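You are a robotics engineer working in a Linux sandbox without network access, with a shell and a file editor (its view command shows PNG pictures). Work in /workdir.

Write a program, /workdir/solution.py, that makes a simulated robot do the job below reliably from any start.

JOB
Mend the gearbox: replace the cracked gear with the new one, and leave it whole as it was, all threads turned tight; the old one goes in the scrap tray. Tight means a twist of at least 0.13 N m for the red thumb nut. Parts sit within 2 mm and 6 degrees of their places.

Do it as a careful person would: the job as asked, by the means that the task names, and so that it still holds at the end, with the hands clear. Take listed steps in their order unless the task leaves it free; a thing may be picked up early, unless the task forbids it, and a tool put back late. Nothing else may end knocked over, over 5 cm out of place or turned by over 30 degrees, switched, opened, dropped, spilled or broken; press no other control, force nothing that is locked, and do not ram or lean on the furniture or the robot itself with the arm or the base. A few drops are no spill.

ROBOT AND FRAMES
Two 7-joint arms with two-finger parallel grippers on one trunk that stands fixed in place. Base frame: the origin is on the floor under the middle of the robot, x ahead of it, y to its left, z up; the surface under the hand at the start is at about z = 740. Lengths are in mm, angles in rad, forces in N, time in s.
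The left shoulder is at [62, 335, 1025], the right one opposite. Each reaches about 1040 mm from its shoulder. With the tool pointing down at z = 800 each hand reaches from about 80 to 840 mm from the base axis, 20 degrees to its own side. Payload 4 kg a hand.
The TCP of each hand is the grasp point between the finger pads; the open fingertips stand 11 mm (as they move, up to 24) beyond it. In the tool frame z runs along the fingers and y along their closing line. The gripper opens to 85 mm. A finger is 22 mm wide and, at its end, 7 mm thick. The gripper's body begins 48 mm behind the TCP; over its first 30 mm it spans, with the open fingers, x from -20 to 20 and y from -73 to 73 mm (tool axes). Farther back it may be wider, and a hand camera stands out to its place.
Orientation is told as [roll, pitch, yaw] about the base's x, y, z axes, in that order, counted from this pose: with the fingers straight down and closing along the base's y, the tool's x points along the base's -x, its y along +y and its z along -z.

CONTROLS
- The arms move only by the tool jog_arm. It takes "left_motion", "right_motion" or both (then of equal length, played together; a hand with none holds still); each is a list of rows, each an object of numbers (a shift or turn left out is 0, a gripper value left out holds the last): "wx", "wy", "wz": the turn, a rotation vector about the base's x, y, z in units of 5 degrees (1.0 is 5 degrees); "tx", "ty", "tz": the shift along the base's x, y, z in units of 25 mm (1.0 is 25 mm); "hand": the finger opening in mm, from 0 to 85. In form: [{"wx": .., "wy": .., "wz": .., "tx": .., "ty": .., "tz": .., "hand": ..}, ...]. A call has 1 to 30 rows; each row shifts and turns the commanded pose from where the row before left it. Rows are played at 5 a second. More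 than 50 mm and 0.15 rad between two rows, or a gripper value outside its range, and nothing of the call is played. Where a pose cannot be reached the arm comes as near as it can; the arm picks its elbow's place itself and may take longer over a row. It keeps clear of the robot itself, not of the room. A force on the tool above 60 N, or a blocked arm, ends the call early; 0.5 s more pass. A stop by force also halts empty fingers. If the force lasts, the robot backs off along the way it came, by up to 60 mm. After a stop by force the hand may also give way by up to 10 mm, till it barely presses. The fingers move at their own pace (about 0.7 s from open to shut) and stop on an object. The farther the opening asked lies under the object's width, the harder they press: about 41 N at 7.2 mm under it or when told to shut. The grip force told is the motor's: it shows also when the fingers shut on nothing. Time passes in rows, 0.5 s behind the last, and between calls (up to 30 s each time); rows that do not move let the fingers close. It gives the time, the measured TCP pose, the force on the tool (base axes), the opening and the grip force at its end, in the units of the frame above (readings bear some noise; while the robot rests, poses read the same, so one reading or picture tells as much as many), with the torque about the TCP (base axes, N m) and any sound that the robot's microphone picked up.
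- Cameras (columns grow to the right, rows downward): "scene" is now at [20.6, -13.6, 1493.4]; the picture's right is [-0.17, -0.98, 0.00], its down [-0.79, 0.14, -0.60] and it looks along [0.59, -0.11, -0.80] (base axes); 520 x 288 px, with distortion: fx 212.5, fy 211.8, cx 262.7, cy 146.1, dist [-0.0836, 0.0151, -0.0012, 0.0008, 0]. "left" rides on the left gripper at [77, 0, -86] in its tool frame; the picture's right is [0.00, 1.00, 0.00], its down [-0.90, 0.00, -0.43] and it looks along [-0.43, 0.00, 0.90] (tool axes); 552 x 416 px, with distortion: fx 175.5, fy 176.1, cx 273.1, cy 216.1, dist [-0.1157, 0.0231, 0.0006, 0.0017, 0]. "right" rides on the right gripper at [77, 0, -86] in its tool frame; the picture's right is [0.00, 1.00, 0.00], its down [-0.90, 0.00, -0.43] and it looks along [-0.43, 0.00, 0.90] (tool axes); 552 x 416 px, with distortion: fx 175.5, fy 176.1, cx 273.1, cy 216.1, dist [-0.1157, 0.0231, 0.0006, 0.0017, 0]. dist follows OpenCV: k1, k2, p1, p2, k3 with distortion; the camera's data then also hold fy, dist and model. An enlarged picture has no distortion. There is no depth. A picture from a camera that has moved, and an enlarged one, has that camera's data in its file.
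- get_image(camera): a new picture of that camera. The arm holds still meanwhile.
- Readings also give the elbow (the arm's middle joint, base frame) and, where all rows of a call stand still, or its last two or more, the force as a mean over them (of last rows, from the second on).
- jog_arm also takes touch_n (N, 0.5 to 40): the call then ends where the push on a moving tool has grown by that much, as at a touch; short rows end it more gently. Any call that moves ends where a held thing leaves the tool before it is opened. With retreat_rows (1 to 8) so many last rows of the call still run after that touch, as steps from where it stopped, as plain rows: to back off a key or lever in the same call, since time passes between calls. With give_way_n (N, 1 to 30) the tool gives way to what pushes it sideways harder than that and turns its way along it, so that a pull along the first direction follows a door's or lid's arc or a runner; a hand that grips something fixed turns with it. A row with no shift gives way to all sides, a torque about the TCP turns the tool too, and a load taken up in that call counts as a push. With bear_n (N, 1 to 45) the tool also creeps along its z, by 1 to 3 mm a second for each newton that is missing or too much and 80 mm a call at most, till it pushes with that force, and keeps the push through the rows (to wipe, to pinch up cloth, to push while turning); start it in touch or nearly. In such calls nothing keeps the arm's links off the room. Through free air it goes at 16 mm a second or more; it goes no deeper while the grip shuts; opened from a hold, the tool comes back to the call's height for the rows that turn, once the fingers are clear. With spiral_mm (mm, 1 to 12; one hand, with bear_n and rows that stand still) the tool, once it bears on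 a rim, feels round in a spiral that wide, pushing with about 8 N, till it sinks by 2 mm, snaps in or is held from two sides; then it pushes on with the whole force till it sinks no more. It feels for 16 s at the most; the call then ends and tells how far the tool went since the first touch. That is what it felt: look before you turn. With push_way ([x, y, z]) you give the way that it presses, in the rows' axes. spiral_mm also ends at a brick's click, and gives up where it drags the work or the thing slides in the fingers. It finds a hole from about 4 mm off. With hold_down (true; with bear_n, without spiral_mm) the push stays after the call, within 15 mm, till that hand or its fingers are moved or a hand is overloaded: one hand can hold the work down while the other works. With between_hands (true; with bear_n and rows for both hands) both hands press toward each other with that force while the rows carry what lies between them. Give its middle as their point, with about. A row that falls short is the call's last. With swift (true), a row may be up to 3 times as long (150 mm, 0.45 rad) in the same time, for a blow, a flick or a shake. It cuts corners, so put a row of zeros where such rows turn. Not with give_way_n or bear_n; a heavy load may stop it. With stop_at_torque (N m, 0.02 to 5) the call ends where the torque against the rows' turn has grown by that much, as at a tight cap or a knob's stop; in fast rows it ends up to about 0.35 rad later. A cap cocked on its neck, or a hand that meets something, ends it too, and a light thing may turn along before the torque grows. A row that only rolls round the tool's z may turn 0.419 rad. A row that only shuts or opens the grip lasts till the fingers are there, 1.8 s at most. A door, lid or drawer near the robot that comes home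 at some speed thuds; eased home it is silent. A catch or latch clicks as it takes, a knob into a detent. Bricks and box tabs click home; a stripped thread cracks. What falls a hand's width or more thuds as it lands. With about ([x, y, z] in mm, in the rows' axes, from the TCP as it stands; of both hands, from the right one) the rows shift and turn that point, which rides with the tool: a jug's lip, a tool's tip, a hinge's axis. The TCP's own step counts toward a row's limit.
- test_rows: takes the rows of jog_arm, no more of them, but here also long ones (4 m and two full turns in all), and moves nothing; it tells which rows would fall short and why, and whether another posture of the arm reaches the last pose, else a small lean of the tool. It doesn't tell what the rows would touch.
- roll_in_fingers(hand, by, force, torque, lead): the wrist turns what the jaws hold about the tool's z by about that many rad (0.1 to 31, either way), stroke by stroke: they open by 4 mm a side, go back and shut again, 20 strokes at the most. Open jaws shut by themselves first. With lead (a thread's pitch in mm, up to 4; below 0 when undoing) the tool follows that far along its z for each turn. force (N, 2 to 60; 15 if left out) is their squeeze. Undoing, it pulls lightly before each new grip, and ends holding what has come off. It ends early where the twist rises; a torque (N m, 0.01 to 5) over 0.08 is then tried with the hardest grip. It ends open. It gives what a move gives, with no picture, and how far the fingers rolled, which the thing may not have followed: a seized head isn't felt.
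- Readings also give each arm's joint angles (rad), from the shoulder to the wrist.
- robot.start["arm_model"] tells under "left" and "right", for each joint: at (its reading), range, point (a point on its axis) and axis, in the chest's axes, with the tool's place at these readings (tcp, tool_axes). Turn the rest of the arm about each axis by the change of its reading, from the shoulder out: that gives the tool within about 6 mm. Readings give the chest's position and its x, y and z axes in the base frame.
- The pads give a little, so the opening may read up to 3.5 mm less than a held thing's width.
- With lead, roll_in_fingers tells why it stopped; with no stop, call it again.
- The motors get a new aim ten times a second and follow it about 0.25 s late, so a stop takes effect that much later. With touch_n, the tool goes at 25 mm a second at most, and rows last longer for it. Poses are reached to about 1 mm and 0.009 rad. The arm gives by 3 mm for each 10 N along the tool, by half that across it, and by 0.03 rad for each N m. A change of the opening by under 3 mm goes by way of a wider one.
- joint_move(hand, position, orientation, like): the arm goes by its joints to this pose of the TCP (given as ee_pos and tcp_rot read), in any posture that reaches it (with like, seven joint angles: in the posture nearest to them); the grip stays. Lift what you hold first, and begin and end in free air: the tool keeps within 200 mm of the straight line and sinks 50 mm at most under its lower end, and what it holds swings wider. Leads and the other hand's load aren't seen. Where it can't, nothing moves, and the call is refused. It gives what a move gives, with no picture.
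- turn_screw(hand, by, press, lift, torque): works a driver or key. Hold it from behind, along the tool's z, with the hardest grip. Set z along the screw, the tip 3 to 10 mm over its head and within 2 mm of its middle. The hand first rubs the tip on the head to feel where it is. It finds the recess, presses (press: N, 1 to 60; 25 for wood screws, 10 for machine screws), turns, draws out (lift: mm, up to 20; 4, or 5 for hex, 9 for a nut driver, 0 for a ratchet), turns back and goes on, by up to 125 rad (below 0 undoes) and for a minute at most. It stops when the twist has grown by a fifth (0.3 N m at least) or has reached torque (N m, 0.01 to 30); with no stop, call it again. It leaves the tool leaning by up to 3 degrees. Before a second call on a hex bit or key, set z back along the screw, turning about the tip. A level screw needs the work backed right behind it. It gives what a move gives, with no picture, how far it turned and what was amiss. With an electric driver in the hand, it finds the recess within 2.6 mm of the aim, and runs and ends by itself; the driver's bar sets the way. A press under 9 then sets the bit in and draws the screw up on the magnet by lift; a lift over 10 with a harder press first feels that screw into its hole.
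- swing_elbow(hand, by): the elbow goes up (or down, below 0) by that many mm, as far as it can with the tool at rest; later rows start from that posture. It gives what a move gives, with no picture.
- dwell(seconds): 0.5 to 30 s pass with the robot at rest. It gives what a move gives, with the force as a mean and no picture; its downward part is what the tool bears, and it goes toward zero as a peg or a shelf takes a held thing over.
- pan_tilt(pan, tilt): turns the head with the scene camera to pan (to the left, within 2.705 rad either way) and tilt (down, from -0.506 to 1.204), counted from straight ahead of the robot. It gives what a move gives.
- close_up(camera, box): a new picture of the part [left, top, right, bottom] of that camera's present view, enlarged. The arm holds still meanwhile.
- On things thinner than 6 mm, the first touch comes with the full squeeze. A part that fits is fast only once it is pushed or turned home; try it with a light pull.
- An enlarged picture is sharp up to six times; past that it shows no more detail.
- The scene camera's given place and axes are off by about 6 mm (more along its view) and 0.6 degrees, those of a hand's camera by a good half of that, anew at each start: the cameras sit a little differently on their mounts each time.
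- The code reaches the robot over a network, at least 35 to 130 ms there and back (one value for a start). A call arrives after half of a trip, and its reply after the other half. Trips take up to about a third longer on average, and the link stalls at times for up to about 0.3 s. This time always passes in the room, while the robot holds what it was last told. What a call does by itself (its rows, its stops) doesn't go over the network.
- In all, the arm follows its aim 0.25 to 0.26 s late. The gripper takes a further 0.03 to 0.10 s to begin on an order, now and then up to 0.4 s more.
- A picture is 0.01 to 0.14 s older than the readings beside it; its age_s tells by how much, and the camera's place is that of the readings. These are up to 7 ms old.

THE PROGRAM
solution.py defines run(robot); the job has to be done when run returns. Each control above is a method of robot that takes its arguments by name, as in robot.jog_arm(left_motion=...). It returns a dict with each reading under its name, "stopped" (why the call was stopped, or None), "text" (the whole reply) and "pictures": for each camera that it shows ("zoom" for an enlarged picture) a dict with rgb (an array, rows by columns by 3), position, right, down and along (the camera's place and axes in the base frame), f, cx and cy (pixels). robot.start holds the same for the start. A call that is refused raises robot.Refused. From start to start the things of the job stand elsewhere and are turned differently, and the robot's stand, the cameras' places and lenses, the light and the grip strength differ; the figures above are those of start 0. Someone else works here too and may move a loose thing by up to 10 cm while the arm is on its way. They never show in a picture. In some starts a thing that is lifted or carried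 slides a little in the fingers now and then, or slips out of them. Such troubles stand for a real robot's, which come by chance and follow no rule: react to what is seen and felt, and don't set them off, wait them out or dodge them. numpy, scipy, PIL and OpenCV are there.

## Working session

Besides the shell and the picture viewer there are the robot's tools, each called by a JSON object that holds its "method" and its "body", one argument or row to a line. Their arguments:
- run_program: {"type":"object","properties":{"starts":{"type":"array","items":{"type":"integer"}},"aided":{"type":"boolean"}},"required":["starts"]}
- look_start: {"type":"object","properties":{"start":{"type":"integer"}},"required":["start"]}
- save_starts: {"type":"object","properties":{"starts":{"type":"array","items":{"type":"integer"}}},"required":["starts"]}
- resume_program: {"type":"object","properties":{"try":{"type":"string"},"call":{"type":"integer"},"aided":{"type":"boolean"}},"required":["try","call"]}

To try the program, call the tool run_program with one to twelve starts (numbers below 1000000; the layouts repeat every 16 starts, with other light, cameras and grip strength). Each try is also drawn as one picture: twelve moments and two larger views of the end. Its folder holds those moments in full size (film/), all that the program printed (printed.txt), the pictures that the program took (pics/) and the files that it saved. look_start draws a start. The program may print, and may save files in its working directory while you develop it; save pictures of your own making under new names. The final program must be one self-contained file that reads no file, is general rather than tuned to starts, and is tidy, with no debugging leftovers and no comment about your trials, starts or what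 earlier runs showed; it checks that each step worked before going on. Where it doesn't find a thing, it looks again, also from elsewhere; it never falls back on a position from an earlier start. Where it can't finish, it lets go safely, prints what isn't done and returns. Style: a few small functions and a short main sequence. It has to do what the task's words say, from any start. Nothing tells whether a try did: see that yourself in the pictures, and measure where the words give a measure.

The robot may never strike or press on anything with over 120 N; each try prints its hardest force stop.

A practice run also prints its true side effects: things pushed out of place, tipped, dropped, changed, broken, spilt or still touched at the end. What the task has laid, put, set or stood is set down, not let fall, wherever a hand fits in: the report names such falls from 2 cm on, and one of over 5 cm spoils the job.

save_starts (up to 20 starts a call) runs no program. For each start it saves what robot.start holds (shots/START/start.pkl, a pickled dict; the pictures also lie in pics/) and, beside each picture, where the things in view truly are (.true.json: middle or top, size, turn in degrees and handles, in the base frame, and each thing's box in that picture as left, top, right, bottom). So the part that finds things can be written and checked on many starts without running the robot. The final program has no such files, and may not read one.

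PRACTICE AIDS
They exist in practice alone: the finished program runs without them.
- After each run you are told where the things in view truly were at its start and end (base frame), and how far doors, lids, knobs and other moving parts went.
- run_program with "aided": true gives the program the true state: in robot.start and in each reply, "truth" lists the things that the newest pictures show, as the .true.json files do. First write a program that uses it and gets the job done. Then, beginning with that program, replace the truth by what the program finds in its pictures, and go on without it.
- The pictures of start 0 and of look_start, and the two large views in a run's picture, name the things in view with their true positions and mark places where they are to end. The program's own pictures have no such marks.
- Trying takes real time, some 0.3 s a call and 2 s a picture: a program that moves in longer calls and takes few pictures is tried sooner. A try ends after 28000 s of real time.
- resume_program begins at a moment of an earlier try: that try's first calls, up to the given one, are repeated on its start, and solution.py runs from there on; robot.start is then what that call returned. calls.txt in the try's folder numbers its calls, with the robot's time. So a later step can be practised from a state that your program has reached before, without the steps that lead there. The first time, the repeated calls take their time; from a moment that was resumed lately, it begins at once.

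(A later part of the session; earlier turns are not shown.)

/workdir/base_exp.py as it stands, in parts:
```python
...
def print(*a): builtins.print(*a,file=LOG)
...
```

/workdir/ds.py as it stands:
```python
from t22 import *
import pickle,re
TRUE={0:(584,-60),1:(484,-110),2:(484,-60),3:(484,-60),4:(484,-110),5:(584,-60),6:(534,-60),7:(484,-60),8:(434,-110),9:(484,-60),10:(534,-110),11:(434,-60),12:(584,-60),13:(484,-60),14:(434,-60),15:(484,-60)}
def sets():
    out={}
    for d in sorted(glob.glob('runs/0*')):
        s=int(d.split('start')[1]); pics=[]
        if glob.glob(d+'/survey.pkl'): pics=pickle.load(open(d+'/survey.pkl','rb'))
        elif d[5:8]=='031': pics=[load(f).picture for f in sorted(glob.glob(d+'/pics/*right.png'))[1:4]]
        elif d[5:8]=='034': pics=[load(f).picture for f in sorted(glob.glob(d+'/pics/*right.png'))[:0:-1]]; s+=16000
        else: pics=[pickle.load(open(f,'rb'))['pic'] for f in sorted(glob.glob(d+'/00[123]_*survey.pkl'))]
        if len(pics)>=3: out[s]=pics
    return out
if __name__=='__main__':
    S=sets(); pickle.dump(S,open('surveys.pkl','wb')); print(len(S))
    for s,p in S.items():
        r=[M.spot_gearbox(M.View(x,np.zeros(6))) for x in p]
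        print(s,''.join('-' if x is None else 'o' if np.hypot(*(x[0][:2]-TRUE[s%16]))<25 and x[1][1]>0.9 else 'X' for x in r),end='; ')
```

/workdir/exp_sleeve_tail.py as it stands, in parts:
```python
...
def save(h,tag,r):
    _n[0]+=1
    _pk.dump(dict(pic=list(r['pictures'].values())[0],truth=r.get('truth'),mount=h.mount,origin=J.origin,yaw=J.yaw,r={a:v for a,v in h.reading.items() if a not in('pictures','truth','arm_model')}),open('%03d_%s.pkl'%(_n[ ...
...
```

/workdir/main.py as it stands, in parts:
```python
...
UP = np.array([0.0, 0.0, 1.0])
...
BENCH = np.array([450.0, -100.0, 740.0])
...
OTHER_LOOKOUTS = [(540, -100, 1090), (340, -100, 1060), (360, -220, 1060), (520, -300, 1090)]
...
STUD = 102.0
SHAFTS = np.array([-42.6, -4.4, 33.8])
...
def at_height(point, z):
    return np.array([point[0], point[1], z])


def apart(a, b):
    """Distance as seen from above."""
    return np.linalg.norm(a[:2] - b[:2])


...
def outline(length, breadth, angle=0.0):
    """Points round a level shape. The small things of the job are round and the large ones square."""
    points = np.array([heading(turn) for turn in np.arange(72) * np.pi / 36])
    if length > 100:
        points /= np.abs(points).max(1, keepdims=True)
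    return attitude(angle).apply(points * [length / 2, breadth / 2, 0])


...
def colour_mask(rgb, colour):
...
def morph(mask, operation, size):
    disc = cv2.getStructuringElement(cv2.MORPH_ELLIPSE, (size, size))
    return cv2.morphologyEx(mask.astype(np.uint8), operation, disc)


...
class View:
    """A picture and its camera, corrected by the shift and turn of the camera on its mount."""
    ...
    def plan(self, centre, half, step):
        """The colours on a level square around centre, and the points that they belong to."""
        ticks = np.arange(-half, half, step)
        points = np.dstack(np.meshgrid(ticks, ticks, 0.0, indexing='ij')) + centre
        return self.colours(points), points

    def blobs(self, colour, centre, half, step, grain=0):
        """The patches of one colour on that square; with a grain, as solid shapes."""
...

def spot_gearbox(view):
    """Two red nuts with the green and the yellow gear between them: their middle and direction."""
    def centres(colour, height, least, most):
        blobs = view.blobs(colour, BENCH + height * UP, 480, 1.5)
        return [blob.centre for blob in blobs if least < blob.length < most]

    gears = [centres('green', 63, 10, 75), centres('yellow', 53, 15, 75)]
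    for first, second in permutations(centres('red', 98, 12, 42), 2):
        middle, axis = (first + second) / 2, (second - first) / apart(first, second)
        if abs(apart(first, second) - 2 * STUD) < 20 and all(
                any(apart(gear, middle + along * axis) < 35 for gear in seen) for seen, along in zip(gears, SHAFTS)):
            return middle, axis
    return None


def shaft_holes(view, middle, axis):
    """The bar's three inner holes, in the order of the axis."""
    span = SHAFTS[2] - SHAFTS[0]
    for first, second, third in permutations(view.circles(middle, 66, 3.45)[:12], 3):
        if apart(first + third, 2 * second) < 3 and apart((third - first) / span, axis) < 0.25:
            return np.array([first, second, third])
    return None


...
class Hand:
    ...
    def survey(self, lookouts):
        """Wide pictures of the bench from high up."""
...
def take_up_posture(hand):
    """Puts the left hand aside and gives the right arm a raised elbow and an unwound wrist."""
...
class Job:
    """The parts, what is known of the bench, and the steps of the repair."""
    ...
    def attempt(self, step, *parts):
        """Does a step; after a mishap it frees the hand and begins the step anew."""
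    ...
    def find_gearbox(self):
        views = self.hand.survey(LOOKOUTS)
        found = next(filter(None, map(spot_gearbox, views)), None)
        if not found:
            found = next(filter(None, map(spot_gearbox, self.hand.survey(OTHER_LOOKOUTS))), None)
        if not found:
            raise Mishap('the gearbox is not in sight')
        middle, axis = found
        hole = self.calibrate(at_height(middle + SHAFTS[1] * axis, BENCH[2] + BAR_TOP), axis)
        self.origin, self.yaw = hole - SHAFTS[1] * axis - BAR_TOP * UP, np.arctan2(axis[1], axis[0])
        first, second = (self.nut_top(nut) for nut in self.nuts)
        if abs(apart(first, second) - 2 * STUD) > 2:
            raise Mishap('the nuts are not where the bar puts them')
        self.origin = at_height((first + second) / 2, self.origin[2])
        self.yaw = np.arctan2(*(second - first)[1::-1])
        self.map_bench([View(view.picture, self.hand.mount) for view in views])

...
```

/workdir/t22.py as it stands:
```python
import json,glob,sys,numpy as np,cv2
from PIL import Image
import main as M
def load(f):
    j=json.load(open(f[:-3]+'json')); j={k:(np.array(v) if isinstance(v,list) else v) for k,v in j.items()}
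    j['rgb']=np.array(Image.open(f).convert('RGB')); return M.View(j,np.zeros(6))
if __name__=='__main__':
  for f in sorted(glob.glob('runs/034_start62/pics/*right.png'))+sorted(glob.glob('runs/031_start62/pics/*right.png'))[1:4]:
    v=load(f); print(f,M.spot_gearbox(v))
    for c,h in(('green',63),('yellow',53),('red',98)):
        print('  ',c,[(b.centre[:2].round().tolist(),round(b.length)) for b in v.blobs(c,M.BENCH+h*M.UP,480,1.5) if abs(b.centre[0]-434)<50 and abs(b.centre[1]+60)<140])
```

```bash
cd /workdir && cat > t25.py <<'EOF'
from ds import *
from main import *
S=pickle.load(open('surveys.pkl','rb'))
def cands(views):
    def centres(colour,height,most):
        return [np.array([b.centre for b in v.blobs(colour,BENCH+height*UP,480,1.5) if 7<b.length<most]).reshape(-1,3) for v in views]
    R,G,Y=centres('red',98,42),centres('green',63,75),centres('yellow',53,75)
    plans=[v.plan(BENCH,520,4) for v in views]
    mat=np.any([morph(colour_mask(rgb,'mat'),cv2.MORPH_OPEN,3) for rgb,_ in plans],0)
    tree=cKDTree(plans[0][1][mat])
    sup=lambda L,p,t:sum(len(a)>0 and np.linalg.norm(a[:,:2]-p[:2],axis=1).min()<t for a in L)
    for a,b in permutations(np.vstack(R),2):
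        d=apart(a,b)
        if abs(d-204)>20: continue
        m,ax=(a+b)/2,(b-a)/d
        s=[sup(R,a,15),sup(R,b,15),sup(G,m+SHAFTS[0]*ax,35),sup(Y,m+SHAFTS[1]*ax,35)]
        if min(s)==0: continue
        f=np.mean(tree.query(at_height(m,BENCH[2])+outline(290,150,np.arctan2(ax[1],ax[0])))[0]<4)
        yield m,ax,s,f
for s,p in S.items():
  for n in sorted({3,len(p)}):
    C=list(cands([View(x,np.zeros(6)) for x in p[:n]]))
    ok=lambda c:np.hypot(*(c[0][:2]-TRUE[s%16]))<25 and c[1][1]>0.98
    T=[c for c in C if ok(c)];F=[c for c in C if not ok(c)]
    print(s,n,'true',len(T),(np.array(max(T,key=lambda c:sum(c[2]))[2]).tolist(),round(float(min(c[3] for c in T)),2)) if T else None,'false',len(F),(np.array(max(F,key=lambda c:sum(c[2]))[2]).tolist(),round(float(max(c[3] for c in F)),2),max(F,key=lambda c:c[3])[0][:2].round().tolist(),max(F,key=lambda c:c[3])[1][:2].round(2).tolist()) if F else '')
W=Image.new('RGB',(3*552,2*416))
for i,x in enumerate(S[40]+S[53]): W.paste(Image.fromarray(x['rgb']),((i%3)*552,(i//3)*416))
W.save('v62.png')
EOF
python3 t25.py
```

```text
0 3 true 6 ([2, 3, 3, 3], 1.0) false 1 ([1, 1, 3, 2], 0.54, [765.0, -133.0], [-0.02, -1.0])
2 3 true 6 ([2, 3, 3, 3], 0.76) false 5 ([2, 1, 3, 2], 0.69, [516.0, -50.0], [-0.31, 0.95])
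5 3 true 6 ([2, 3, 3, 3], 0.89) false 1 ([3, 1, 3, 1], 0.54, [764.0, -133.0], [-0.06, -1.0])
9 3 true 6 ([2, 3, 3, 3], 1.0) false 6 ([2, 1, 3, 3], 0.44, [628.0, -188.0], [-0.01, -1.0])
16 3 true 6 ([2, 3, 3, 3], 1.0) false 3 ([3, 1, 3, 2], 0.56, [777.0, -150.0], [-0.02, -1.0])
20 3 true 6 ([2, 3, 3, 3], 0.94) false 5 ([1, 3, 1, 1], 0.26, [583.0, -193.0], [0.14, 0.99])
22 3 true 6 ([2, 3, 3, 3], 1.0) false 1 ([1, 1, 3, 1], 0.54, [740.0, -181.0], [-0.2, -0.98])
27 3 true 6 ([2, 3, 3, 3], 1.0) false 2 ([1, 1, 1, 3], 0.36, [559.0, -7.0], [-0.16, -0.99])
32 3 true 6 ([2, 3, 3, 3], 1.0) false 0 
33 3 true 6 ([2, 3, 3, 3], 1.0) false 4 ([2, 1, 3, 1], 0.5, [635.0, -94.0], [-0.06, 1.0])
34 3 true 6 ([2, 3, 3, 3], 0.76) false 7 ([1, 3, 3, 3], 0.71, [516.0, -51.0], [-0.3, 0.95])
35 3 true 6 ([2, 3, 3, 3], 0.94) false 0 
36 3 true 6 ([2, 3, 3, 3], 0.94) false 10 ([2, 1, 3, 3], 0.42, [534.0, -114.0], [0.41, 0.91])
37 3 true 6 ([2, 3, 3, 3], 0.88) false 0 
38 3 true 6 ([2, 3, 3, 3], 1.0) false 1 ([3, 1, 3, 1], 0.51, [744.0, -175.0], [-0.23, -0.97])
39 3 true 6 ([2, 3, 3, 3], 0.88) false 2 ([1, 2, 1, 1], 0.53, [613.0, -35.0], [0.17, 0.99])
40 3 true 2 ([1, 2, 3, 3], 0.99) false 3 ([1, 2, 1, 3], 0.49, [640.0, -159.0], [0.28, 0.96])
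41 3 true 6 ([2, 3, 3, 3], 1.0) false 6 ([1, 2, 1, 3], 0.42, [625.0, -161.0], [0.07, 1.0])
42 3 true 6 ([2, 3, 3, 3], 1.0) false 2 ([3, 1, 2, 3], 0.4, [694.0, -84.0], [-0.47, -0.88])
43 3 true 3 ([1, 3, 3, 3], 1.0) false 2 ([1, 1, 1, 3], 0.35, [556.0, -33.0], [-0.17, -0.99])
44 3 true 9 ([2, 3, 3, 3], 0.94) false 6 ([2, 1, 2, 3], 0.5, [709.0, -81.0], [-0.32, -0.95])
45 3 true 6 ([2, 3, 3, 3], 1.0) false 1 ([1, 2, 1, 3], 0.49, [662.0, -117.0], [-0.0, 1.0])
46 3 true 3 ([1, 3, 3, 3], 0.88) false 3 ([1, 2, 1, 3], 0.49, [626.0, -104.0], [0.02, 1.0])
47 3 true 6 ([2, 3, 3, 3], 0.94) false 8 ([1, 3, 3, 3], 0.75, [518.0, -61.0], [-0.31, 0.95])
1 3 true 6 ([2, 3, 3, 3], 1.0) false 12 ([1, 2, 1, 3], 0.58, [653.0, -153.0], [0.15, -0.99])
11 3 true 6 ([2, 3, 3, 3], 1.0) false 3 ([2, 1, 3, 3], 0.38, [558.0, -8.0], [-0.19, -0.98])
14 3 true 6 ([2, 3, 3, 3], 0.88) false 4 ([1, 2, 1, 3], 0.49, [624.0, -110.0], [0.02, 1.0])
4 3 true 6 ([2, 3, 3, 3], 0.94) false 6 ([1, 3, 1, 2], 0.29, [584.0, -188.0], [0.15, 0.99])
7 3 true 6 ([2, 3, 3, 3], 0.89) false 1 ([1, 2, 1, 1], 0.28, [736.0, 117.0], [-1.0, -0.03])
8 3 true 6 ([2, 3, 3, 3], 0.97) false 11 ([1, 3, 1, 2], 0.47, [637.0, -159.0], [0.26, 0.96])
48 3 true 6 ([2, 3, 3, 3], 1.0) false 9 ([3, 1, 3, 3], 0.62, [773.0, -170.0], [-0.02, -1.0])
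49 3 true 6 ([2, 3, 3, 3], 1.0) false 9 ([2, 1, 3, 1], 0.58, [657.0, -166.0], [-0.11, 0.99])
50 3 true 6 ([2, 3, 3, 3], 0.78) false 4 ([1, 3, 1, 1], 0.71, [515.0, -55.0], [-0.31, 0.95])
51 3 true 6 ([2, 3, 3, 3], 0.94) false 3 ([1, 3, 1, 1], 0.5, [671.0, -184.0], [0.17, 0.99])
52 3 true 6 ([2, 3, 3, 3], 0.94) false 5 ([1, 3, 1, 2], 0.29, [580.0, -190.0], [0.14, 0.99])
53 3 true 6 ([2, 3, 3, 2], 0.89) false 8 ([3, 1, 3, 2], 0.62, [763.0, -166.0], [-0.05, -1.0])
54 3 true 6 ([2, 3, 3, 3], 1.0) false 3 ([2, 1, 3, 2], 0.6, [745.0, -194.0], [-0.21, -0.98])
55 3 true 6 ([2, 3, 3, 3], 0.88) false 0 
56 3 true 6 ([2, 3, 3, 3], 0.99) false 11 ([2, 1, 3, 2], 0.54, [630.0, -204.0], [-0.25, -0.97])
57 3 true 6 ([2, 3, 3, 3], 1.0) false 3 ([2, 1, 3, 3], 0.47, [628.0, -199.0], [-0.01, -1.0])
58 3 true 6 ([2, 3, 3, 3], 1.0) false 3 ([3, 1, 2, 3], 0.43, [698.0, -84.0], [-0.47, -0.88])
59 3 true 6 ([2, 3, 3, 3], 1.0) false 3 ([3, 1, 2, 3], 0.38, [560.0, -9.0], [-0.18, -0.98])
10 3 true 6 ([2, 3, 3, 3], 1.0) false 14 ([2, 1, 2, 3], 0.49, [659.0, -123.0], [-0.42, -0.91])
12 3 true 6 ([2, 3, 3, 3], 0.96) false 2 ([2, 1, 2, 2], 0.4, [718.0, -41.0], [-0.36, -0.93])
13 3 true 6 ([2, 3, 3, 3], 1.0) false 3 ([2, 1, 3, 2], 0.58, [682.0, -184.0], [0.1, -0.99])
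15 3 true 6 ([2, 3, 3, 3], 0.94) false 7 ([1, 3, 1, 3], 0.76, [518.0, -62.0], [-0.31, 0.95])
3 3 true 6 ([2, 3, 3, 3], 0.94) false 5 ([2, 1, 2, 2], 0.61, [745.0, -17.0], [-0.52, -0.86])
6 3 true 6 ([2, 3, 3, 3], 1.0) false 1 ([2, 1, 1, 3], 0.53, [739.0, -145.0], [-0.26, -0.97])
60 3 true 6 ([2, 3, 3, 2], 0.97) false 8 ([3, 1, 2, 2], 0.49, [712.0, -77.0], [-0.33, -0.95])
61 3 true 6 ([2, 3, 3, 3], 1.0) false 17 ([3, 1, 3, 3], 0.58, [673.0, -186.0], [-0.1, 0.99])
62 3 true 3 ([1, 3, 3, 3], 0.88) false 1 ([1, 2, 1, 3], 0.49, [621.0, -106.0], [0.01, 1.0])
63 3 true 6 ([2, 3, 3, 3], 0.94) false 7 ([1, 3, 1, 1], 0.76, [517.0, -61.0], [-0.3, 0.95])
64 3 true 6 ([2, 3, 3, 3], 1.0) false 2 ([3, 1, 3, 2], 0.56, [767.0, -140.0], [-0.01, -1.0])
65 3 true 6 ([2, 3, 3, 3], 1.0) false 0 
66 3 true 6 ([2, 3, 3, 3], 0.76) false 8 ([1, 3, 3, 3], 0.68, [515.0, -53.0], [-0.31, 0.95])
67 3 true 6 ([2, 3, 3, 3], 0.94) false 3 ([1, 2, 1, 3], 0.5, [670.0, -183.0], [0.17, 0.99])
68 3 true 6 ([2, 3, 3, 3], 0.96) false 1 ([1, 2, 2, 2], 0.28, [586.0, -195.0], [0.15, 0.99])
69 3 true 3 ([1, 3, 3, 3], 0.89) false 4 ([3, 1, 3, 1], 0.62, [772.0, -162.0], [-0.06, -1.0])
70 3 true 5 ([2, 3, 3, 3], 1.0) false 0 
71 3 true 6 ([2, 3, 3, 3], 0.89) false 2 ([1, 3, 1, 1], 0.28, [740.0, 112.0], [-1.0, -0.07])
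16062 3 true 3 ([1, 3, 3, 3], 0.88) false 3 ([1, 2, 1, 3], 0.49, [621.0, -107.0], [0.01, 1.0])
1600 3 true 6 ([2, 3, 3, 3], 1.0) false 1 ([2, 1, 1, 2], 0.53, [761.0, -107.0], [-0.12, -0.99])
1600 7 true 36 ([6, 6, 6, 7], 1.0) false 13 ([5, 1, 1, 7], 0.6, [745.0, -63.0], [-0.2, 0.98])
1601 3 true 6 ([2, 3, 3, 3], 1.0) false 7 ([2, 1, 3, 1], 0.5, [653.0, -137.0], [0.18, -0.98])
1601 7 true 42 ([6, 7, 7, 7], 1.0) false 58 ([6, 2, 1, 7], 0.61, [756.0, -205.0], [-0.96, -0.29])
1602 3 true 6 ([2, 3, 3, 3], 0.78) false 3 ([1, 3, 1, 1], 0.71, [512.0, -55.0], [-0.31, 0.95])
1602 7 true 42 ([6, 7, 7, 7], 0.76) false 14 ([2, 7, 3, 3], 0.75, [512.0, -55.0], [-0.31, 0.95])
1603 3 true 6 ([2, 3, 3, 3], 0.94) false 0 
1603 7 true 42 ([6, 7, 7, 7], 0.94) false 17 ([2, 6, 4, 6], 0.56, [771.0, -39.0], [-0.75, -0.66])
1604 3 true 6 ([2, 3, 3, 3], 0.94) false 5 ([1, 2, 2, 2], 0.42, [669.0, -331.0], [0.96, 0.29])
1604 7 true 56 ([6, 7, 7, 7], 0.9) false 39 ([3, 2, 6, 6], 0.53, [640.0, -317.0], [0.89, -0.45])
1605 3 true 6 ([2, 3, 3, 3], 0.89) false 1 ([3, 1, 3, 1], 0.54, [765.0, -133.0], [-0.07, -1.0])
1605 7 true 30 ([5, 6, 7, 7], 0.9) false 6 ([6, 2, 7, 1], 0.54, [765.0, -133.0], [-0.07, -1.0])
1606 3 true 6 ([2, 3, 3, 3], 1.0) false 1 ([3, 1, 1, 3], 0.53, [740.0, -140.0], [-0.27, -0.96])
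1606 7 true 36 ([6, 6, 7, 7], 1.0) false 5 ([6, 2, 1, 7], 0.53, [740.0, -140.0], [-0.27, -0.96])
1607 3 true 6 ([2, 3, 3, 3], 0.89) false 1 ([1, 2, 1, 1], 0.28, [735.0, 119.0], [-1.0, -0.03])
1607 7 true 56 ([6, 7, 7, 7], 0.88) false 13 ([5, 1, 4, 6], 0.6, [682.0, -100.0], [0.91, 0.42])
1608 3 true 6 ([2, 3, 3, 3], 0.99) false 10 ([3, 1, 3, 2], 0.49, [624.0, -196.0], [-0.23, -0.97])
1608 7 true 42 ([6, 7, 7, 7], 0.99) false 51 ([6, 2, 6, 3], 0.6, [682.0, -314.0], [0.99, -0.12])
1609 3 true 6 ([2, 3, 3, 3], 1.0) false 11 ([1, 2, 1, 3], 0.57, [632.0, -231.0], [-0.02, 1.0])
1609 7 true 42 ([6, 7, 7, 7], 1.0) false 55 ([5, 2, 7, 2], 0.62, [672.0, 33.0], [-0.37, -0.93])
1610 3 true 6 ([2, 3, 3, 3], 1.0) false 10 ([3, 1, 2, 3], 0.46, [669.0, -124.0], [-0.48, -0.88])
1610 7 true 36 ([6, 6, 7, 5], 1.0) false 50 ([5, 2, 6, 7], 0.67, [716.0, -227.0], [1.0, -0.06])
1611 3 true 6 ([2, 3, 3, 3], 1.0) false 4 ([2, 1, 3, 3], 0.36, [561.0, -10.0], [-0.19, -0.98])
1611 7 true 42 ([6, 7, 7, 7], 1.0) false 14 ([4, 2, 4, 7], 0.46, [555.0, -7.0], [-0.26, -0.97])
```

View /workdir/v62.png

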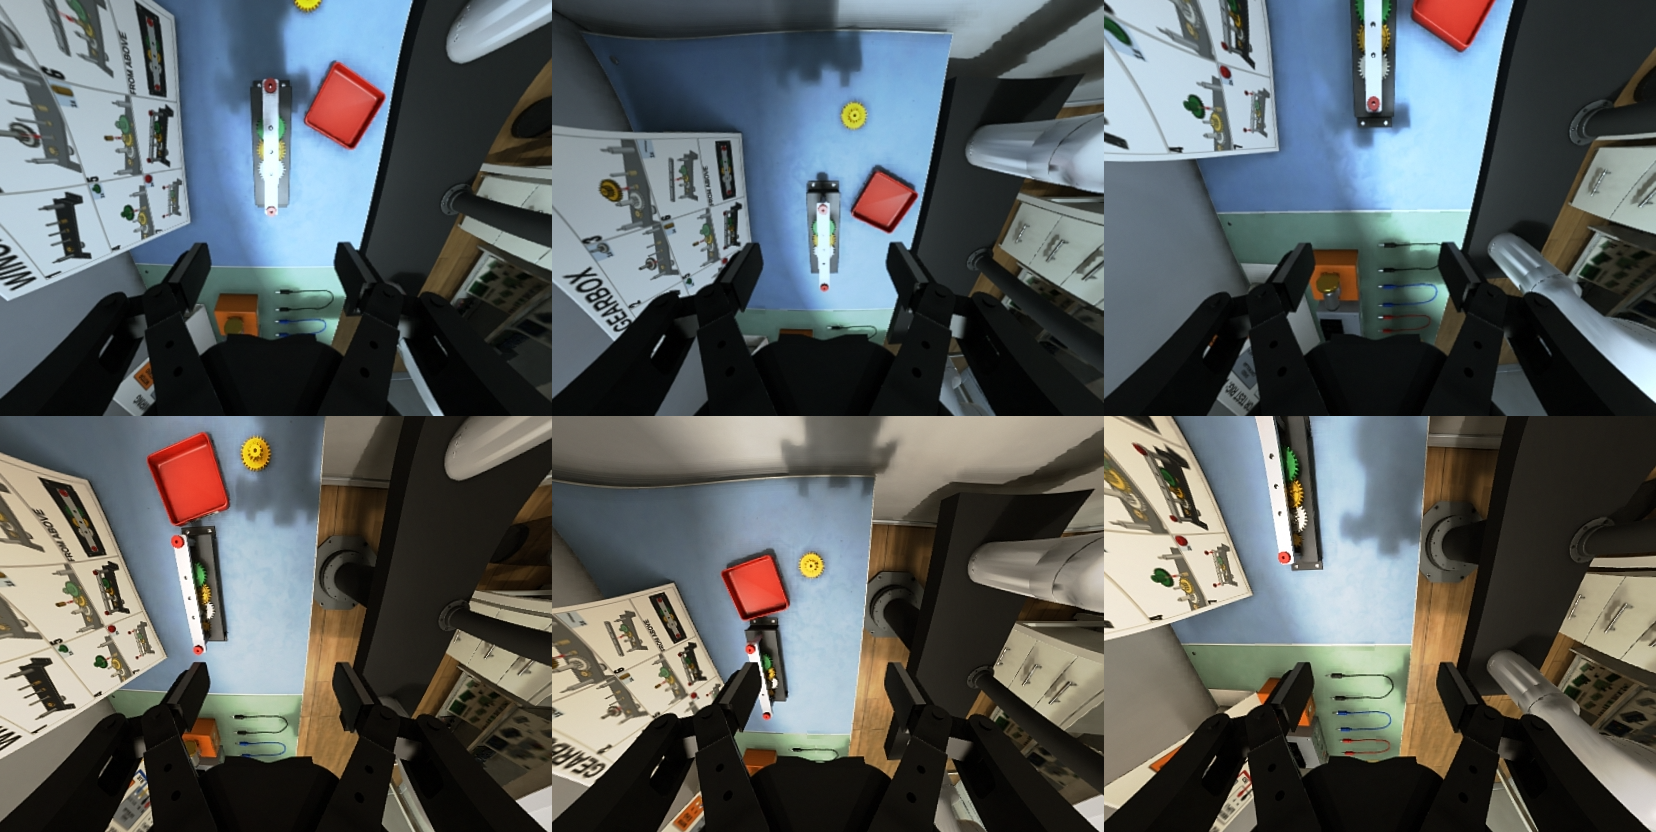

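```bash
cd /workdir && python3 - <<'EOF'
s=open('main.py').read()
a=s.index('def spot_gearbox(view):'); b=s.index('def shaft_holes')
s=s[:a]+'''def spot_gearbox(views):
    """Two red nuts with the green and the yellow gear between them: their middle and direction.

    Most views must agree on the place of each of the four; what is printed on the leaflet shifts from view to view.
    """
    def patches(colour, height, most):
        return [[blob.centre for blob in view.blobs(colour, BENCH + height * UP, 480, 1.5) if 7 < blob.length < most]
                for view in views]

    def votes(seen, place, within):
        return sum(any(apart(centre, place) < within for centre in centres) for centres in seen)

    nuts, gears, found = patches('red', 98, 42), [patches('green', 63, 75), patches('yellow', 53, 75)], []
    for first, second in permutations(sum(nuts, []), 2):
        if abs(apart(first, second) - 2 * STUD) < 20:
            middle, axis = (first + second) / 2, (second - first) / apart(first, second)
            counts = [votes(nuts, first, 15), votes(nuts, second, 15)]
            counts += [votes(seen, middle + along * axis, 35) for seen, along in zip(gears, SHAFTS)]
            if min(counts) > len(views) / 2:
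                found.append((sum(counts), middle, axis))
    return max(found, key=lambda fit: fit[0])[1:] if found else None


'''+s[b:]
old='''        found = next(filter(None, map(spot_gearbox, views)), None)
        if not found:
            found = next(filter(None, map(spot_gearbox, self.hand.survey(OTHER_LOOKOUTS))), None)
'''
assert old in s
s=s.replace(old,'''        found = spot_gearbox(views) or spot_gearbox(views + self.hand.survey(OTHER_LOOKOUTS))
''')
open('main.py','w').write(s)
EOF
cat > t26.py <<'EOF'
from ds import *
from main import *
import time
src=open('t25.py').read(); exec(src[src.index('def cands'):src.index('for s,p in S')])
S=pickle.load(open('surveys.pkl','rb'))
from collections import Counter
res=Counter();errs=[];fm=Counter();tm=Counter();tt=0
for s,p in S.items():
  for n in sorted({3,len(p)}):
    V=[View(x,np.zeros(6)) for x in p[:n]]; t=time.process_time(); r=spot_gearbox(V); tt=max(tt,time.process_time()-t)
    ok=lambda c:np.hypot(*(c[0][:2]-TRUE[s%16]))<25 and c[1][1]>0.98
    k='none' if r is None else 'ok' if ok(r) else 'WRONG'; res[n,k]+=1
    if k!='ok': print(s,n,k,end='; ')
    else: errs.append((np.hypot(*(r[0][:2]-TRUE[s%16])),abs(r[1][0])))
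    C=list(cands(V)); fm[n,int(max([min(c[2]) for c in C if not ok(c)],default=0))]+=1; tm[n,int(max([min(c[2]) for c in C if ok(c)],default=0))]+=1
print('\n',res,'\nmax err',np.max(errs,0),'\nfalse votes',sorted(fm.items()),'\ntrue votes',sorted(tm.items()),'cpu',tt)
EOF
python3 t26.py
```

```text
40 3 none; 43 3 none; 46 3 none; 62 3 none; 69 3 none; 16062 3 none; 
 Counter({(3, 'ok'): 67, (7, 'ok'): 12, (3, 'none'): 6}) 
max err [1.42931963e+01 1.07174408e-02] 
false votes [((3, 0), 7), ((3, 1), 66), ((7, 1), 4), ((7, 2), 8)] 
true votes [((3, 1), 6), ((3, 2), 67), ((7, 5), 2), ((7, 6), 10)] cpu 1.7310409829999998
```

```bash
cd /workdir && cp main.py main_v10.py && cat > find_tail.py <<'EOF'


def run(robot):
    job = Job(robot)
    take_up_posture(job.hand)
    job.attempt(job.find_gearbox)
    print('FOUND', job.origin.round(1), round(job.yaw, 4), job.new.place.round(), job.tray.place.round(),
          job.hand.reading['right_elbow'])
    raise SystemExit('finding only')
EOF
cat main.py find_tail.py > solution.py
```

```text
(no output)
```

{"method": "run_program", "body": {
  "starts": [40,43,46,62,69,48,61]
}}

```text
start 40: the program crashed; ended at 54 s after 40 calls; force stops 0; side effects: none; picture: runs/040_start40/film.png
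truly, at the start (base frame, mm): white gear middle [434.0, -76.0, 799.0], turned -90.0 degrees; new gear middle [370.0, -380.0, 749.0], turned -151.0 degrees; green gear middle [434.0, -152.0, 808.0], turned -90.0 degrees; bridge bar middle [434.0, -110.0, 826.0], turned -90.0 degrees; red thumb nut middle [434.0, -8.0, 836.0], turned -90.0 degrees; red thumb nut middle [434.0, -212.0, 836.0], turned -90.0 degrees; cracked gear middle [434.0, -114.0, 794.0], turned -90.0 degrees; scrap tray top [291.0, -192.0, 744.0], turned -117.0 degrees; motor pinion middle [434.0, -38.0, 781.0], turned to 0.0 degrees (shut 0.0, open 360.0); gearbox leaflet middle [725.0, -153.0, 873.0], turned -95.0 degrees; scrap tray middle [291.0, -192.0, 754.0], turned -117.0 degrees
truly, at the end (base frame, mm): white gear middle [434.0, -76.0, 799.0], turned -90.0 degrees; new gear middle [370.0, -380.0, 749.0], turned -151.0 degrees; green gear middle [434.0, -152.0, 808.0], turned -90.0 degrees; bridge bar middle [434.0, -110.0, 826.0], turned -90.0 degrees; red thumb nut middle [434.0, -8.0, 836.0], turned -90.0 degrees; red thumb nut middle [434.0, -212.0, 836.0], turned -90.0 degrees; cracked gear middle [434.0, -114.0, 794.0], turned -90.0 degrees; scrap tray top [291.0, -192.0, 744.0], turned -117.0 degrees; motor pinion middle [434.0, -38.0, 781.0], turned to 0.0 degrees (shut 0.0, open 360.0); black plug middle [400.0, 317.0, 745.0], turned -90.0 degrees; scrap tray middle [291.0, -192.0, 754.0], turned -117.0 degrees; gearbox leaflet middle [725.0, -153.0, 873.0], turned -95.0 degrees; black lead middle [291.0, 362.0, 743.0]; black plug middle [400.0, 407.0, 745.0], turned -90.0 degrees; motor stand middle [549.0, 397.0, 806.0], turned -90.0 degrees; blue plug middle [400.0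, 477.0, 745.0], turned -90.0 degrees
truly, parts that move: motor pinion turns from 0 (shut) to 360 (open) degrees: 0 at the start, 0 to 0 on the way, 0 at the end
FOUND [ 434.4 -109.6  739.9] 1.5711 [ 372. -381.  740.] [ 294. -193.  740.] [184.4, -80.2, 1339.6]
finding only

start 43: the program crashed; ended at 54 s after 40 calls; force stops 0; side effects: none; picture: runs/040_start43/film.png
truly, at the start (base frame, mm): white gear middle [434.0, -26.0, 799.0], turned -90.0 degrees; new gear middle [273.0, -76.0, 749.0], turned -135.0 degrees; green gear middle [434.0, -103.0, 808.0], turned -90.0 degrees; bridge bar middle [434.0, -60.0, 826.0], turned -90.0 degrees; red thumb nut middle [434.0, 42.0, 836.0], turned -90.0 degrees; red thumb nut middle [434.0, -162.0, 836.0], turned -90.0 degrees; cracked gear middle [434.0, -64.0, 794.0], turned -90.0 degrees; scrap tray top [383.0, -305.0, 744.0], turned 44.0 degrees; gearbox leaflet middle [634.0, 22.0, 873.0], turned -91.0 degrees; scrap tray middle [383.0, -305.0, 754.0], turned 44.0 degrees; motor pinion middle [434.0, 12.0, 781.0], turned to 0.0 degrees (shut 0.0, open 360.0)
truly, at the end (base frame, mm): white gear middle [434.0, -26.0, 799.0], turned -90.0 degrees; new gear middle [273.0, -76.0, 749.0], turned -135.0 degrees; green gear middle [434.0, -103.0, 808.0], turned -90.0 degrees; bridge bar middle [434.0, -60.0, 826.0], turned -90.0 degrees; red thumb nut middle [434.0, 42.0, 836.0], turned -90.0 degrees; red thumb nut middle [434.0, -162.0, 836.0], turned -90.0 degrees; cracked gear middle [434.0, -64.0, 794.0], turned -90.0 degrees; scrap tray top [383.0, -305.0, 744.0], turned 44.0 degrees; motor pinion middle [434.0, 12.0, 781.0], turned to 0.0 degrees (shut 0.0, open 360.0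); gearbox leaflet middle [634.0, 22.0, 873.0], turned -91.0 degrees; black plug middle [400.0, 367.0, 745.0], turned -90.0 degrees; black lead middle [292.0, 412.0, 743.0]; black plug middle [400.0, 457.0, 745.0], turned -90.0 degrees; motor stand middle [549.0, 447.0, 806.0], turned -90.0 degrees; blue plug middle [400.0, 527.0, 745.0], turned -90.0 degrees; blue lead middle [292.0, 572.0, 743.0]
truly, parts that move: motor pinion turns from 0 (shut) to 360 (open) degrees: 0 at the start, 0 to 0 on the way, 0 at the end
FOUND [433.5 -59.6 740.2] 1.5707 [274. -75. 740.] [ 384. -308.  740.] [194.2, -65.9, 1320.8]
finding only

start 46: the program crashed; ended at 52 s after 40 calls; force stops 0; side effects: none; picture: runs/040_start46/film.png
truly, at the start (base frame, mm): white gear middle [434.0, -26.0, 799.0], turned -90.0 degrees; new gear middle [313.0, -371.0, 749.0], turned -142.0 degrees; green gear middle [434.0, -102.0, 808.0], turned -90.0 degrees; bridge bar middle [434.0, -60.0, 826.0], turned -90.0 degrees; red thumb nut middle [434.0, 42.0, 836.0], turned -90.0 degrees; red thumb nut middle [434.0, -162.0, 836.0], turned -90.0 degrees; cracked gear middle [434.0, -64.0, 794.0], turned -90.0 degrees; scrap tray top [336.0, -154.0, 744.0], turned -99.0 degrees; motor pinion middle [434.0, 12.0, 781.0], turned to 0.0 degrees (shut 0.0, open 360.0); gearbox leaflet middle [710.0, -76.0, 873.0], turned -76.0 degrees; black plug middle [400.0, 367.0, 745.0], turned -90.0 degrees; scrap tray middle [336.0, -154.0, 754.0], turned -99.0 degrees
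truly, at the end (base frame, mm): white gear middle [434.0, -26.0, 799.0], turned -90.0 degrees; new gear middle [313.0, -371.0, 749.0], turned -142.0 degrees; green gear middle [434.0, -102.0, 808.0], turned -90.0 degrees; bridge bar middle [434.0, -60.0, 826.0], turned -90.0 degrees; red thumb nut middle [434.0, 42.0, 836.0], turned -90.0 degrees; red thumb nut middle [434.0, -162.0, 836.0], turned -90.0 degrees; cracked gear middle [434.0, -64.0, 794.0], turned -90.0 degrees; scrap tray top [336.0, -154.0, 744.0], turned -99.0 degrees; motor pinion middle [434.0, 12.0, 781.0], turned to 0.0 degrees (shut 0.0, open 360.0); black plug middle [400.0, 367.0, 745.0], turned -90.0 degrees; scrap tray middle [336.0, -154.0, 754.0], turned -99.0 degrees; gearbox leaflet middle [710.0, -76.0, 873.0], turned -76.0 degrees; black lead middle [291.0, 412.0, 743.0]; black plug middle [400.0, 457.0, 745.0], turned -90.0 degrees; motor stand middle [549.0, 447.0, 806.0], turned -90.0 degrees; blue plug middle [400.0, 527.0, 745.0], turned -90.0 degrees
truly, parts that move: motor pinion turns from 0 (shut) to 360 (open) degrees: 0 at the start, 0 to 0 on the way, 0 at the end
FOUND [434.5 -59.5 740. ] 1.5705 [ 316. -371.  740.] [ 337. -156.  740.] [194.2, -63.2, 1321.8]
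finding only

start 62: the program crashed; ended at 55 s after 40 calls; force stops 0; side effects: none; picture: runs/040_start62/film.png
truly, at the start (base frame, mm): white gear middle [434.0, -26.0, 799.0], turned -90.0 degrees; new gear middle [313.0, -371.0, 749.0], turned -142.0 degrees; green gear middle [434.0, -102.0, 808.0], turned -90.0 degrees; bridge bar middle [434.0, -60.0, 826.0], turned -90.0 degrees; red thumb nut middle [434.0, 42.0, 836.0], turned -90.0 degrees; red thumb nut middle [434.0, -162.0, 836.0], turned -90.0 degrees; cracked gear middle [434.0, -64.0, 794.0], turned -90.0 degrees; scrap tray top [336.0, -154.0, 744.0], turned -99.0 degrees; motor pinion middle [434.0, 12.0, 781.0], turned to 0.0 degrees (shut 0.0, open 360.0); gearbox leaflet middle [710.0, -76.0, 873.0], turned -76.0 degrees; black plug middle [400.0, 367.0, 745.0], turned -90.0 degrees; scrap tray middle [336.0, -154.0, 754.0], turned -99.0 degrees
truly, at the end (base frame, mm): white gear middle [434.0, -26.0, 799.0], turned -90.0 degrees; new gear middle [313.0, -371.0, 749.0], turned -142.0 degrees; green gear middle [434.0, -102.0, 808.0], turned -90.0 degrees; bridge bar middle [434.0, -60.0, 826.0], turned -90.0 degrees; red thumb nut middle [434.0, 42.0, 836.0], turned -90.0 degrees; red thumb nut middle [434.0, -162.0, 836.0], turned -90.0 degrees; cracked gear middle [434.0, -64.0, 794.0], turned -90.0 degrees; scrap tray top [336.0, -154.0, 744.0], turned -99.0 degrees; motor pinion middle [434.0, 12.0, 781.0], turned to 0.0 degrees (shut 0.0, open 360.0); black plug middle [400.0, 367.0, 745.0], turned -90.0 degrees; scrap tray middle [336.0, -154.0, 754.0], turned -99.0 degrees; gearbox leaflet middle [710.0, -76.0, 873.0], turned -76.0 degrees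; black lead middle [291.0, 412.0, 743.0]; black plug middle [400.0, 457.0, 745.0], turned -90.0 degrees; motor stand middle [549.0, 447.0, 806.0], turned -90.0 degrees; blue plug middle [400.0, 527.0, 745.0], turned -90.0 degrees
truly, parts that move: motor pinion turns from 0 (shut) to 360 (open) degrees: 0 at the start, 0 to 0 on the way, 0 at the end
FOUND [433.8 -60.3 740.1] 1.5701 [ 315. -373.  740.] [ 337. -157.  740.] [193.0, -56.7, 1319.2]
finding only

start 69: the program crashed; ended at 62 s after 40 calls; force stops 0; side effects: none; picture: runs/040_start69/film.png
truly, at the start (base frame, mm): white gear middle [584.0, -26.0, 799.0], turned -90.0 degrees; new gear middle [460.0, -314.0, 749.0], turned 75.0 degrees; green gear middle [584.0, -102.0, 808.0], turned -90.0 degrees; bridge bar middle [584.0, -60.0, 826.0], turned -90.0 degrees; red thumb nut middle [584.0, 42.0, 836.0], turned -90.0 degrees; red thumb nut middle [584.0, -162.0, 836.0], turned -90.0 degrees; cracked gear middle [584.0, -64.0, 794.0], turned -90.0 degrees; scrap tray top [584.0, -267.0, 744.0], turned -165.0 degrees; motor pinion middle [584.0, 12.0, 781.0], turned to 0.0 degrees (shut 0.0, open 360.0); black plug middle [550.0, 367.0, 745.0], turned -90.0 degrees; scrap tray middle [584.0, -267.0, 754.0], turned -165.0 degrees; black lead middle [441.0, 412.0, 743.0]
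truly, at the end (base frame, mm): white gear middle [584.0, -26.0, 799.0], turned -90.0 degrees; new gear middle [460.0, -314.0, 749.0], turned 75.0 degrees; green gear middle [584.0, -102.0, 808.0], turned -90.0 degrees; bridge bar middle [584.0, -60.0, 826.0], turned -90.0 degrees; red thumb nut middle [584.0, 42.0, 836.0], turned -90.0 degrees; red thumb nut middle [584.0, -162.0, 836.0], turned -90.0 degrees; cracked gear middle [584.0, -64.0, 794.0], turned -90.0 degrees; scrap tray top [584.0, -267.0, 744.0], turned -165.0 degrees; motor pinion middle [584.0, 12.0, 781.0], turned to 0.0 degrees (shut 0.0, open 360.0); black plug middle [550.0, 367.0, 745.0], turned -90.0 degrees; gearbox leaflet middle [858.0, -67.0, 873.0], turned -81.0 degrees; black lead middle [441.0, 412.0, 743.0]; motor stand middle [699.0, 447.0, 806.0], turned -90.0 degrees; black plug middle [550.0, 457.0, 745.0], turned -90.0 degrees; scrap tray middle [584.0, -267.0, 754.0], turned -165.0 degrees; blue lead middle [442.0, 572.0, 743.0]
truly, parts that move: motor pinion turns from 0 (shut) to 360 (open) degrees: 0 at the start, 0 to 0 on the way, 0 at the end
FOUND [584.3 -59.8 739.7] 1.5703 [ 460. -312.  740.] [ 582. -265.  740.] [324.4, -70.5, 1223.7]
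finding only

start 48: the program crashed; ended at 44 s after 32 calls; force stops 0; side effects: none; picture: runs/040_start48/film.png
truly, at the start (base frame, mm): white gear middle [584.0, -26.0, 799.0], turned -90.0 degrees; new gear middle [476.0, -207.0, 749.0], turned 113.0 degrees; green gear middle [584.0, -103.0, 808.0], turned -90.0 degrees; bridge bar middle [584.0, -60.0, 826.0], turned -90.0 degrees; red thumb nut middle [584.0, 42.0, 836.0], turned -90.0 degrees; red thumb nut middle [584.0, -162.0, 836.0], turned -90.0 degrees; cracked gear middle [584.0, -64.0, 794.0], turned -90.0 degrees; scrap tray top [609.0, -295.0, 744.0], turned -94.0 degrees; motor pinion middle [584.0, 12.0, 781.0], turned to 0.0 degrees (shut 0.0, open 360.0); black plug middle [550.0, 367.0, 745.0], turned -90.0 degrees; scrap tray middle [609.0, -295.0, 754.0], turned -94.0 degrees; black lead middle [442.0, 412.0, 743.0]
truly, at the end (base frame, mm): white gear middle [584.0, -26.0, 799.0], turned -90.0 degrees; new gear middle [476.0, -207.0, 749.0], turned 113.0 degrees; green gear middle [584.0, -103.0, 808.0], turned -90.0 degrees; bridge bar middle [584.0, -60.0, 826.0], turned -90.0 degrees; red thumb nut middle [584.0, 42.0, 836.0], turned -90.0 degrees; red thumb nut middle [584.0, -162.0, 836.0], turned -90.0 degrees; cracked gear middle [584.0, -64.0, 794.0], turned -90.0 degrees; scrap tray top [609.0, -295.0, 744.0], turned -94.0 degrees; motor pinion middle [584.0, 12.0, 781.0], turned to 0.0 degrees (shut 0.0, open 360.0); black plug middle [550.0, 367.0, 745.0], turned -90.0 degrees; gearbox leaflet middle [869.0, -71.0, 873.0], turned -78.0 degrees; black lead middle [442.0, 412.0, 743.0]; motor stand middle [699.0, 447.0, 806.0], turned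 -90.0 degrees; black plug middle [550.0, 457.0, 745.0], turned -90.0 degrees; blue lead middle [442.0, 572.0, 743.0]; scrap tray middle [609.0, -295.0, 754.0], turned -94.0 degrees
truly, parts that move: motor pinion turns from 0 (shut) to 360 (open) degrees: 0 at the start, 0 to 0 on the way, 0 at the end
FOUND [583.9 -60.1 739.8] 1.5719 [ 476. -207.  740.] [ 607. -292.  740.] [323.1, -69.2, 1226.5]
finding only

start 61: the program crashed; ended at 42 s after 32 calls; force stops 0; side effects: none; picture: runs/040_start61/film.png
truly, at the start (base frame, mm): white gear middle [484.0, -26.0, 799.0], turned -90.0 degrees; new gear middle [324.0, -199.0, 749.0], turned 99.0 degrees; green gear middle [484.0, -102.0, 808.0], turned -90.0 degrees; bridge bar middle [484.0, -60.0, 826.0], turned -90.0 degrees; red thumb nut middle [484.0, 42.0, 836.0], turned -90.0 degrees; red thumb nut middle [484.0, -162.0, 836.0], turned -90.0 degrees; cracked gear middle [484.0, -64.0, 794.0], turned -90.0 degrees; scrap tray top [509.0, -295.0, 744.0], turned -94.0 degrees; motor pinion middle [484.0, 12.0, 781.0], turned to 0.0 degrees (shut 0.0, open 360.0); scrap tray middle [509.0, -295.0, 754.0], turned -94.0 degrees; gearbox leaflet middle [745.0, -84.0, 873.0], turned -74.0 degrees; black plug middle [450.0, 367.0, 745.0], turned -90.0 degrees
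truly, at the end (base frame, mm): white gear middle [484.0, -26.0, 799.0], turned -90.0 degrees; new gear middle [324.0, -199.0, 749.0], turned 99.0 degrees; green gear middle [484.0, -102.0, 808.0], turned -90.0 degrees; bridge bar middle [484.0, -60.0, 826.0], turned -90.0 degrees; red thumb nut middle [484.0, 42.0, 836.0], turned -90.0 degrees; red thumb nut middle [484.0, -162.0, 836.0], turned -90.0 degrees; cracked gear middle [484.0, -64.0, 794.0], turned -90.0 degrees; scrap tray top [509.0, -295.0, 744.0], turned -94.0 degrees; motor pinion middle [484.0, 12.0, 781.0], turned to 0.0 degrees (shut 0.0, open 360.0); black plug middle [450.0, 367.0, 745.0], turned -90.0 degrees; gearbox leaflet middle [745.0, -84.0, 873.0], turned -74.0 degrees; black lead middle [341.0, 412.0, 743.0]; motor stand middle [599.0, 447.0, 806.0], turned -90.0 degrees; black plug middle [450.0, 457.0, 745.0], turned -90.0 degrees; blue plug middle [450.0, 527.0, 745.0], turned -90.0 degrees; blue lead middle [342.0, 572.0, 743.0]
truly, parts that move: motor pinion turns from 0 (shut) to 360 (open) degrees: 0 at the start, 0 to 0 on the way, 0 at the end
FOUND [483.9 -59.7 740.3] 1.5711 [ 325. -199.  740.] [ 510. -298.  740.] [237.1, -63.8, 1298.4]
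finding only
```

```bash
cd /workdir && cp main.py solution.py && python3 -m py_compile solution.py && awk 'length>120' solution.py | wc -l && diff main_v9.py solution.py
```

```text
0
233,245c233,253
< def spot_gearbox(view):
<     """Two red nuts with the green and the yellow gear between them: their middle and direction."""
<     def centres(colour, height, least, most):
<         blobs = view.blobs(colour, BENCH + height * UP, 480, 1.5)
<         return [blob.centre for blob in blobs if least < blob.length < most]
< 
<     gears = [centres('green', 63, 10, 75), centres('yellow', 53, 15, 75)]
<     for first, second in permutations(centres('red', 98, 12, 42), 2):
<         middle, axis = (first + second) / 2, (second - first) / apart(first, second)
<         if abs(apart(first, second) - 2 * STUD) < 20 and all(
<                 any(apart(gear, middle + along * axis) < 35 for gear in seen) for seen, along in zip(gears, SHAFTS)):
<             return middle, axis
<     return None
---
> def spot_gearbox(views):
>     """Two red nuts with the green and the yellow gear between them: their middle and direction.
> 
>     Most views must agree on the place of each of the four; what is printed on the leaflet shifts from view to view.
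>     """
>     def patches(colour, height, most):
>         return [[blob.centre for blob in view.blobs(colour, BENCH + height * UP, 480, 1.5) if 7 < blob.length < most]
>                 for view in views]
> 
>     def votes(seen, place, within):
>         return sum(any(apart(centre, place) < within for centre in centres) for centres in seen)
> 
>     nuts, gears, found = patches('red', 98, 42), [patches('green', 63, 75), patches('yellow', 53, 75)], []
>     for first, second in permutations(sum(nuts, []), 2):
>         if abs(apart(first, second) - 2 * STUD) < 20:
>             middle, axis = (first + second) / 2, (second - first) / apart(first, second)
>             counts = [votes(nuts, first, 15), votes(nuts, second, 15)]
>             counts += [votes(seen, middle + along * axis, 35) for seen, along in zip(gears, SHAFTS)]
>             if min(counts) > len(views) / 2:
>                 found.append((sum(counts), middle, axis))
>     return max(found, key=lambda fit: fit[0])[1:] if found else None
561,563c569
<         found = next(filter(None, map(spot_gearbox, views)), None)
<         if not found:
<             found = next(filter(None, map(spot_gearbox, self.hand.survey(OTHER_LOOKOUTS))), None)
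---
>         found = spot_gearbox(views) or spot_gearbox(views + self.hand.survey(OTHER_LOOKOUTS))
```

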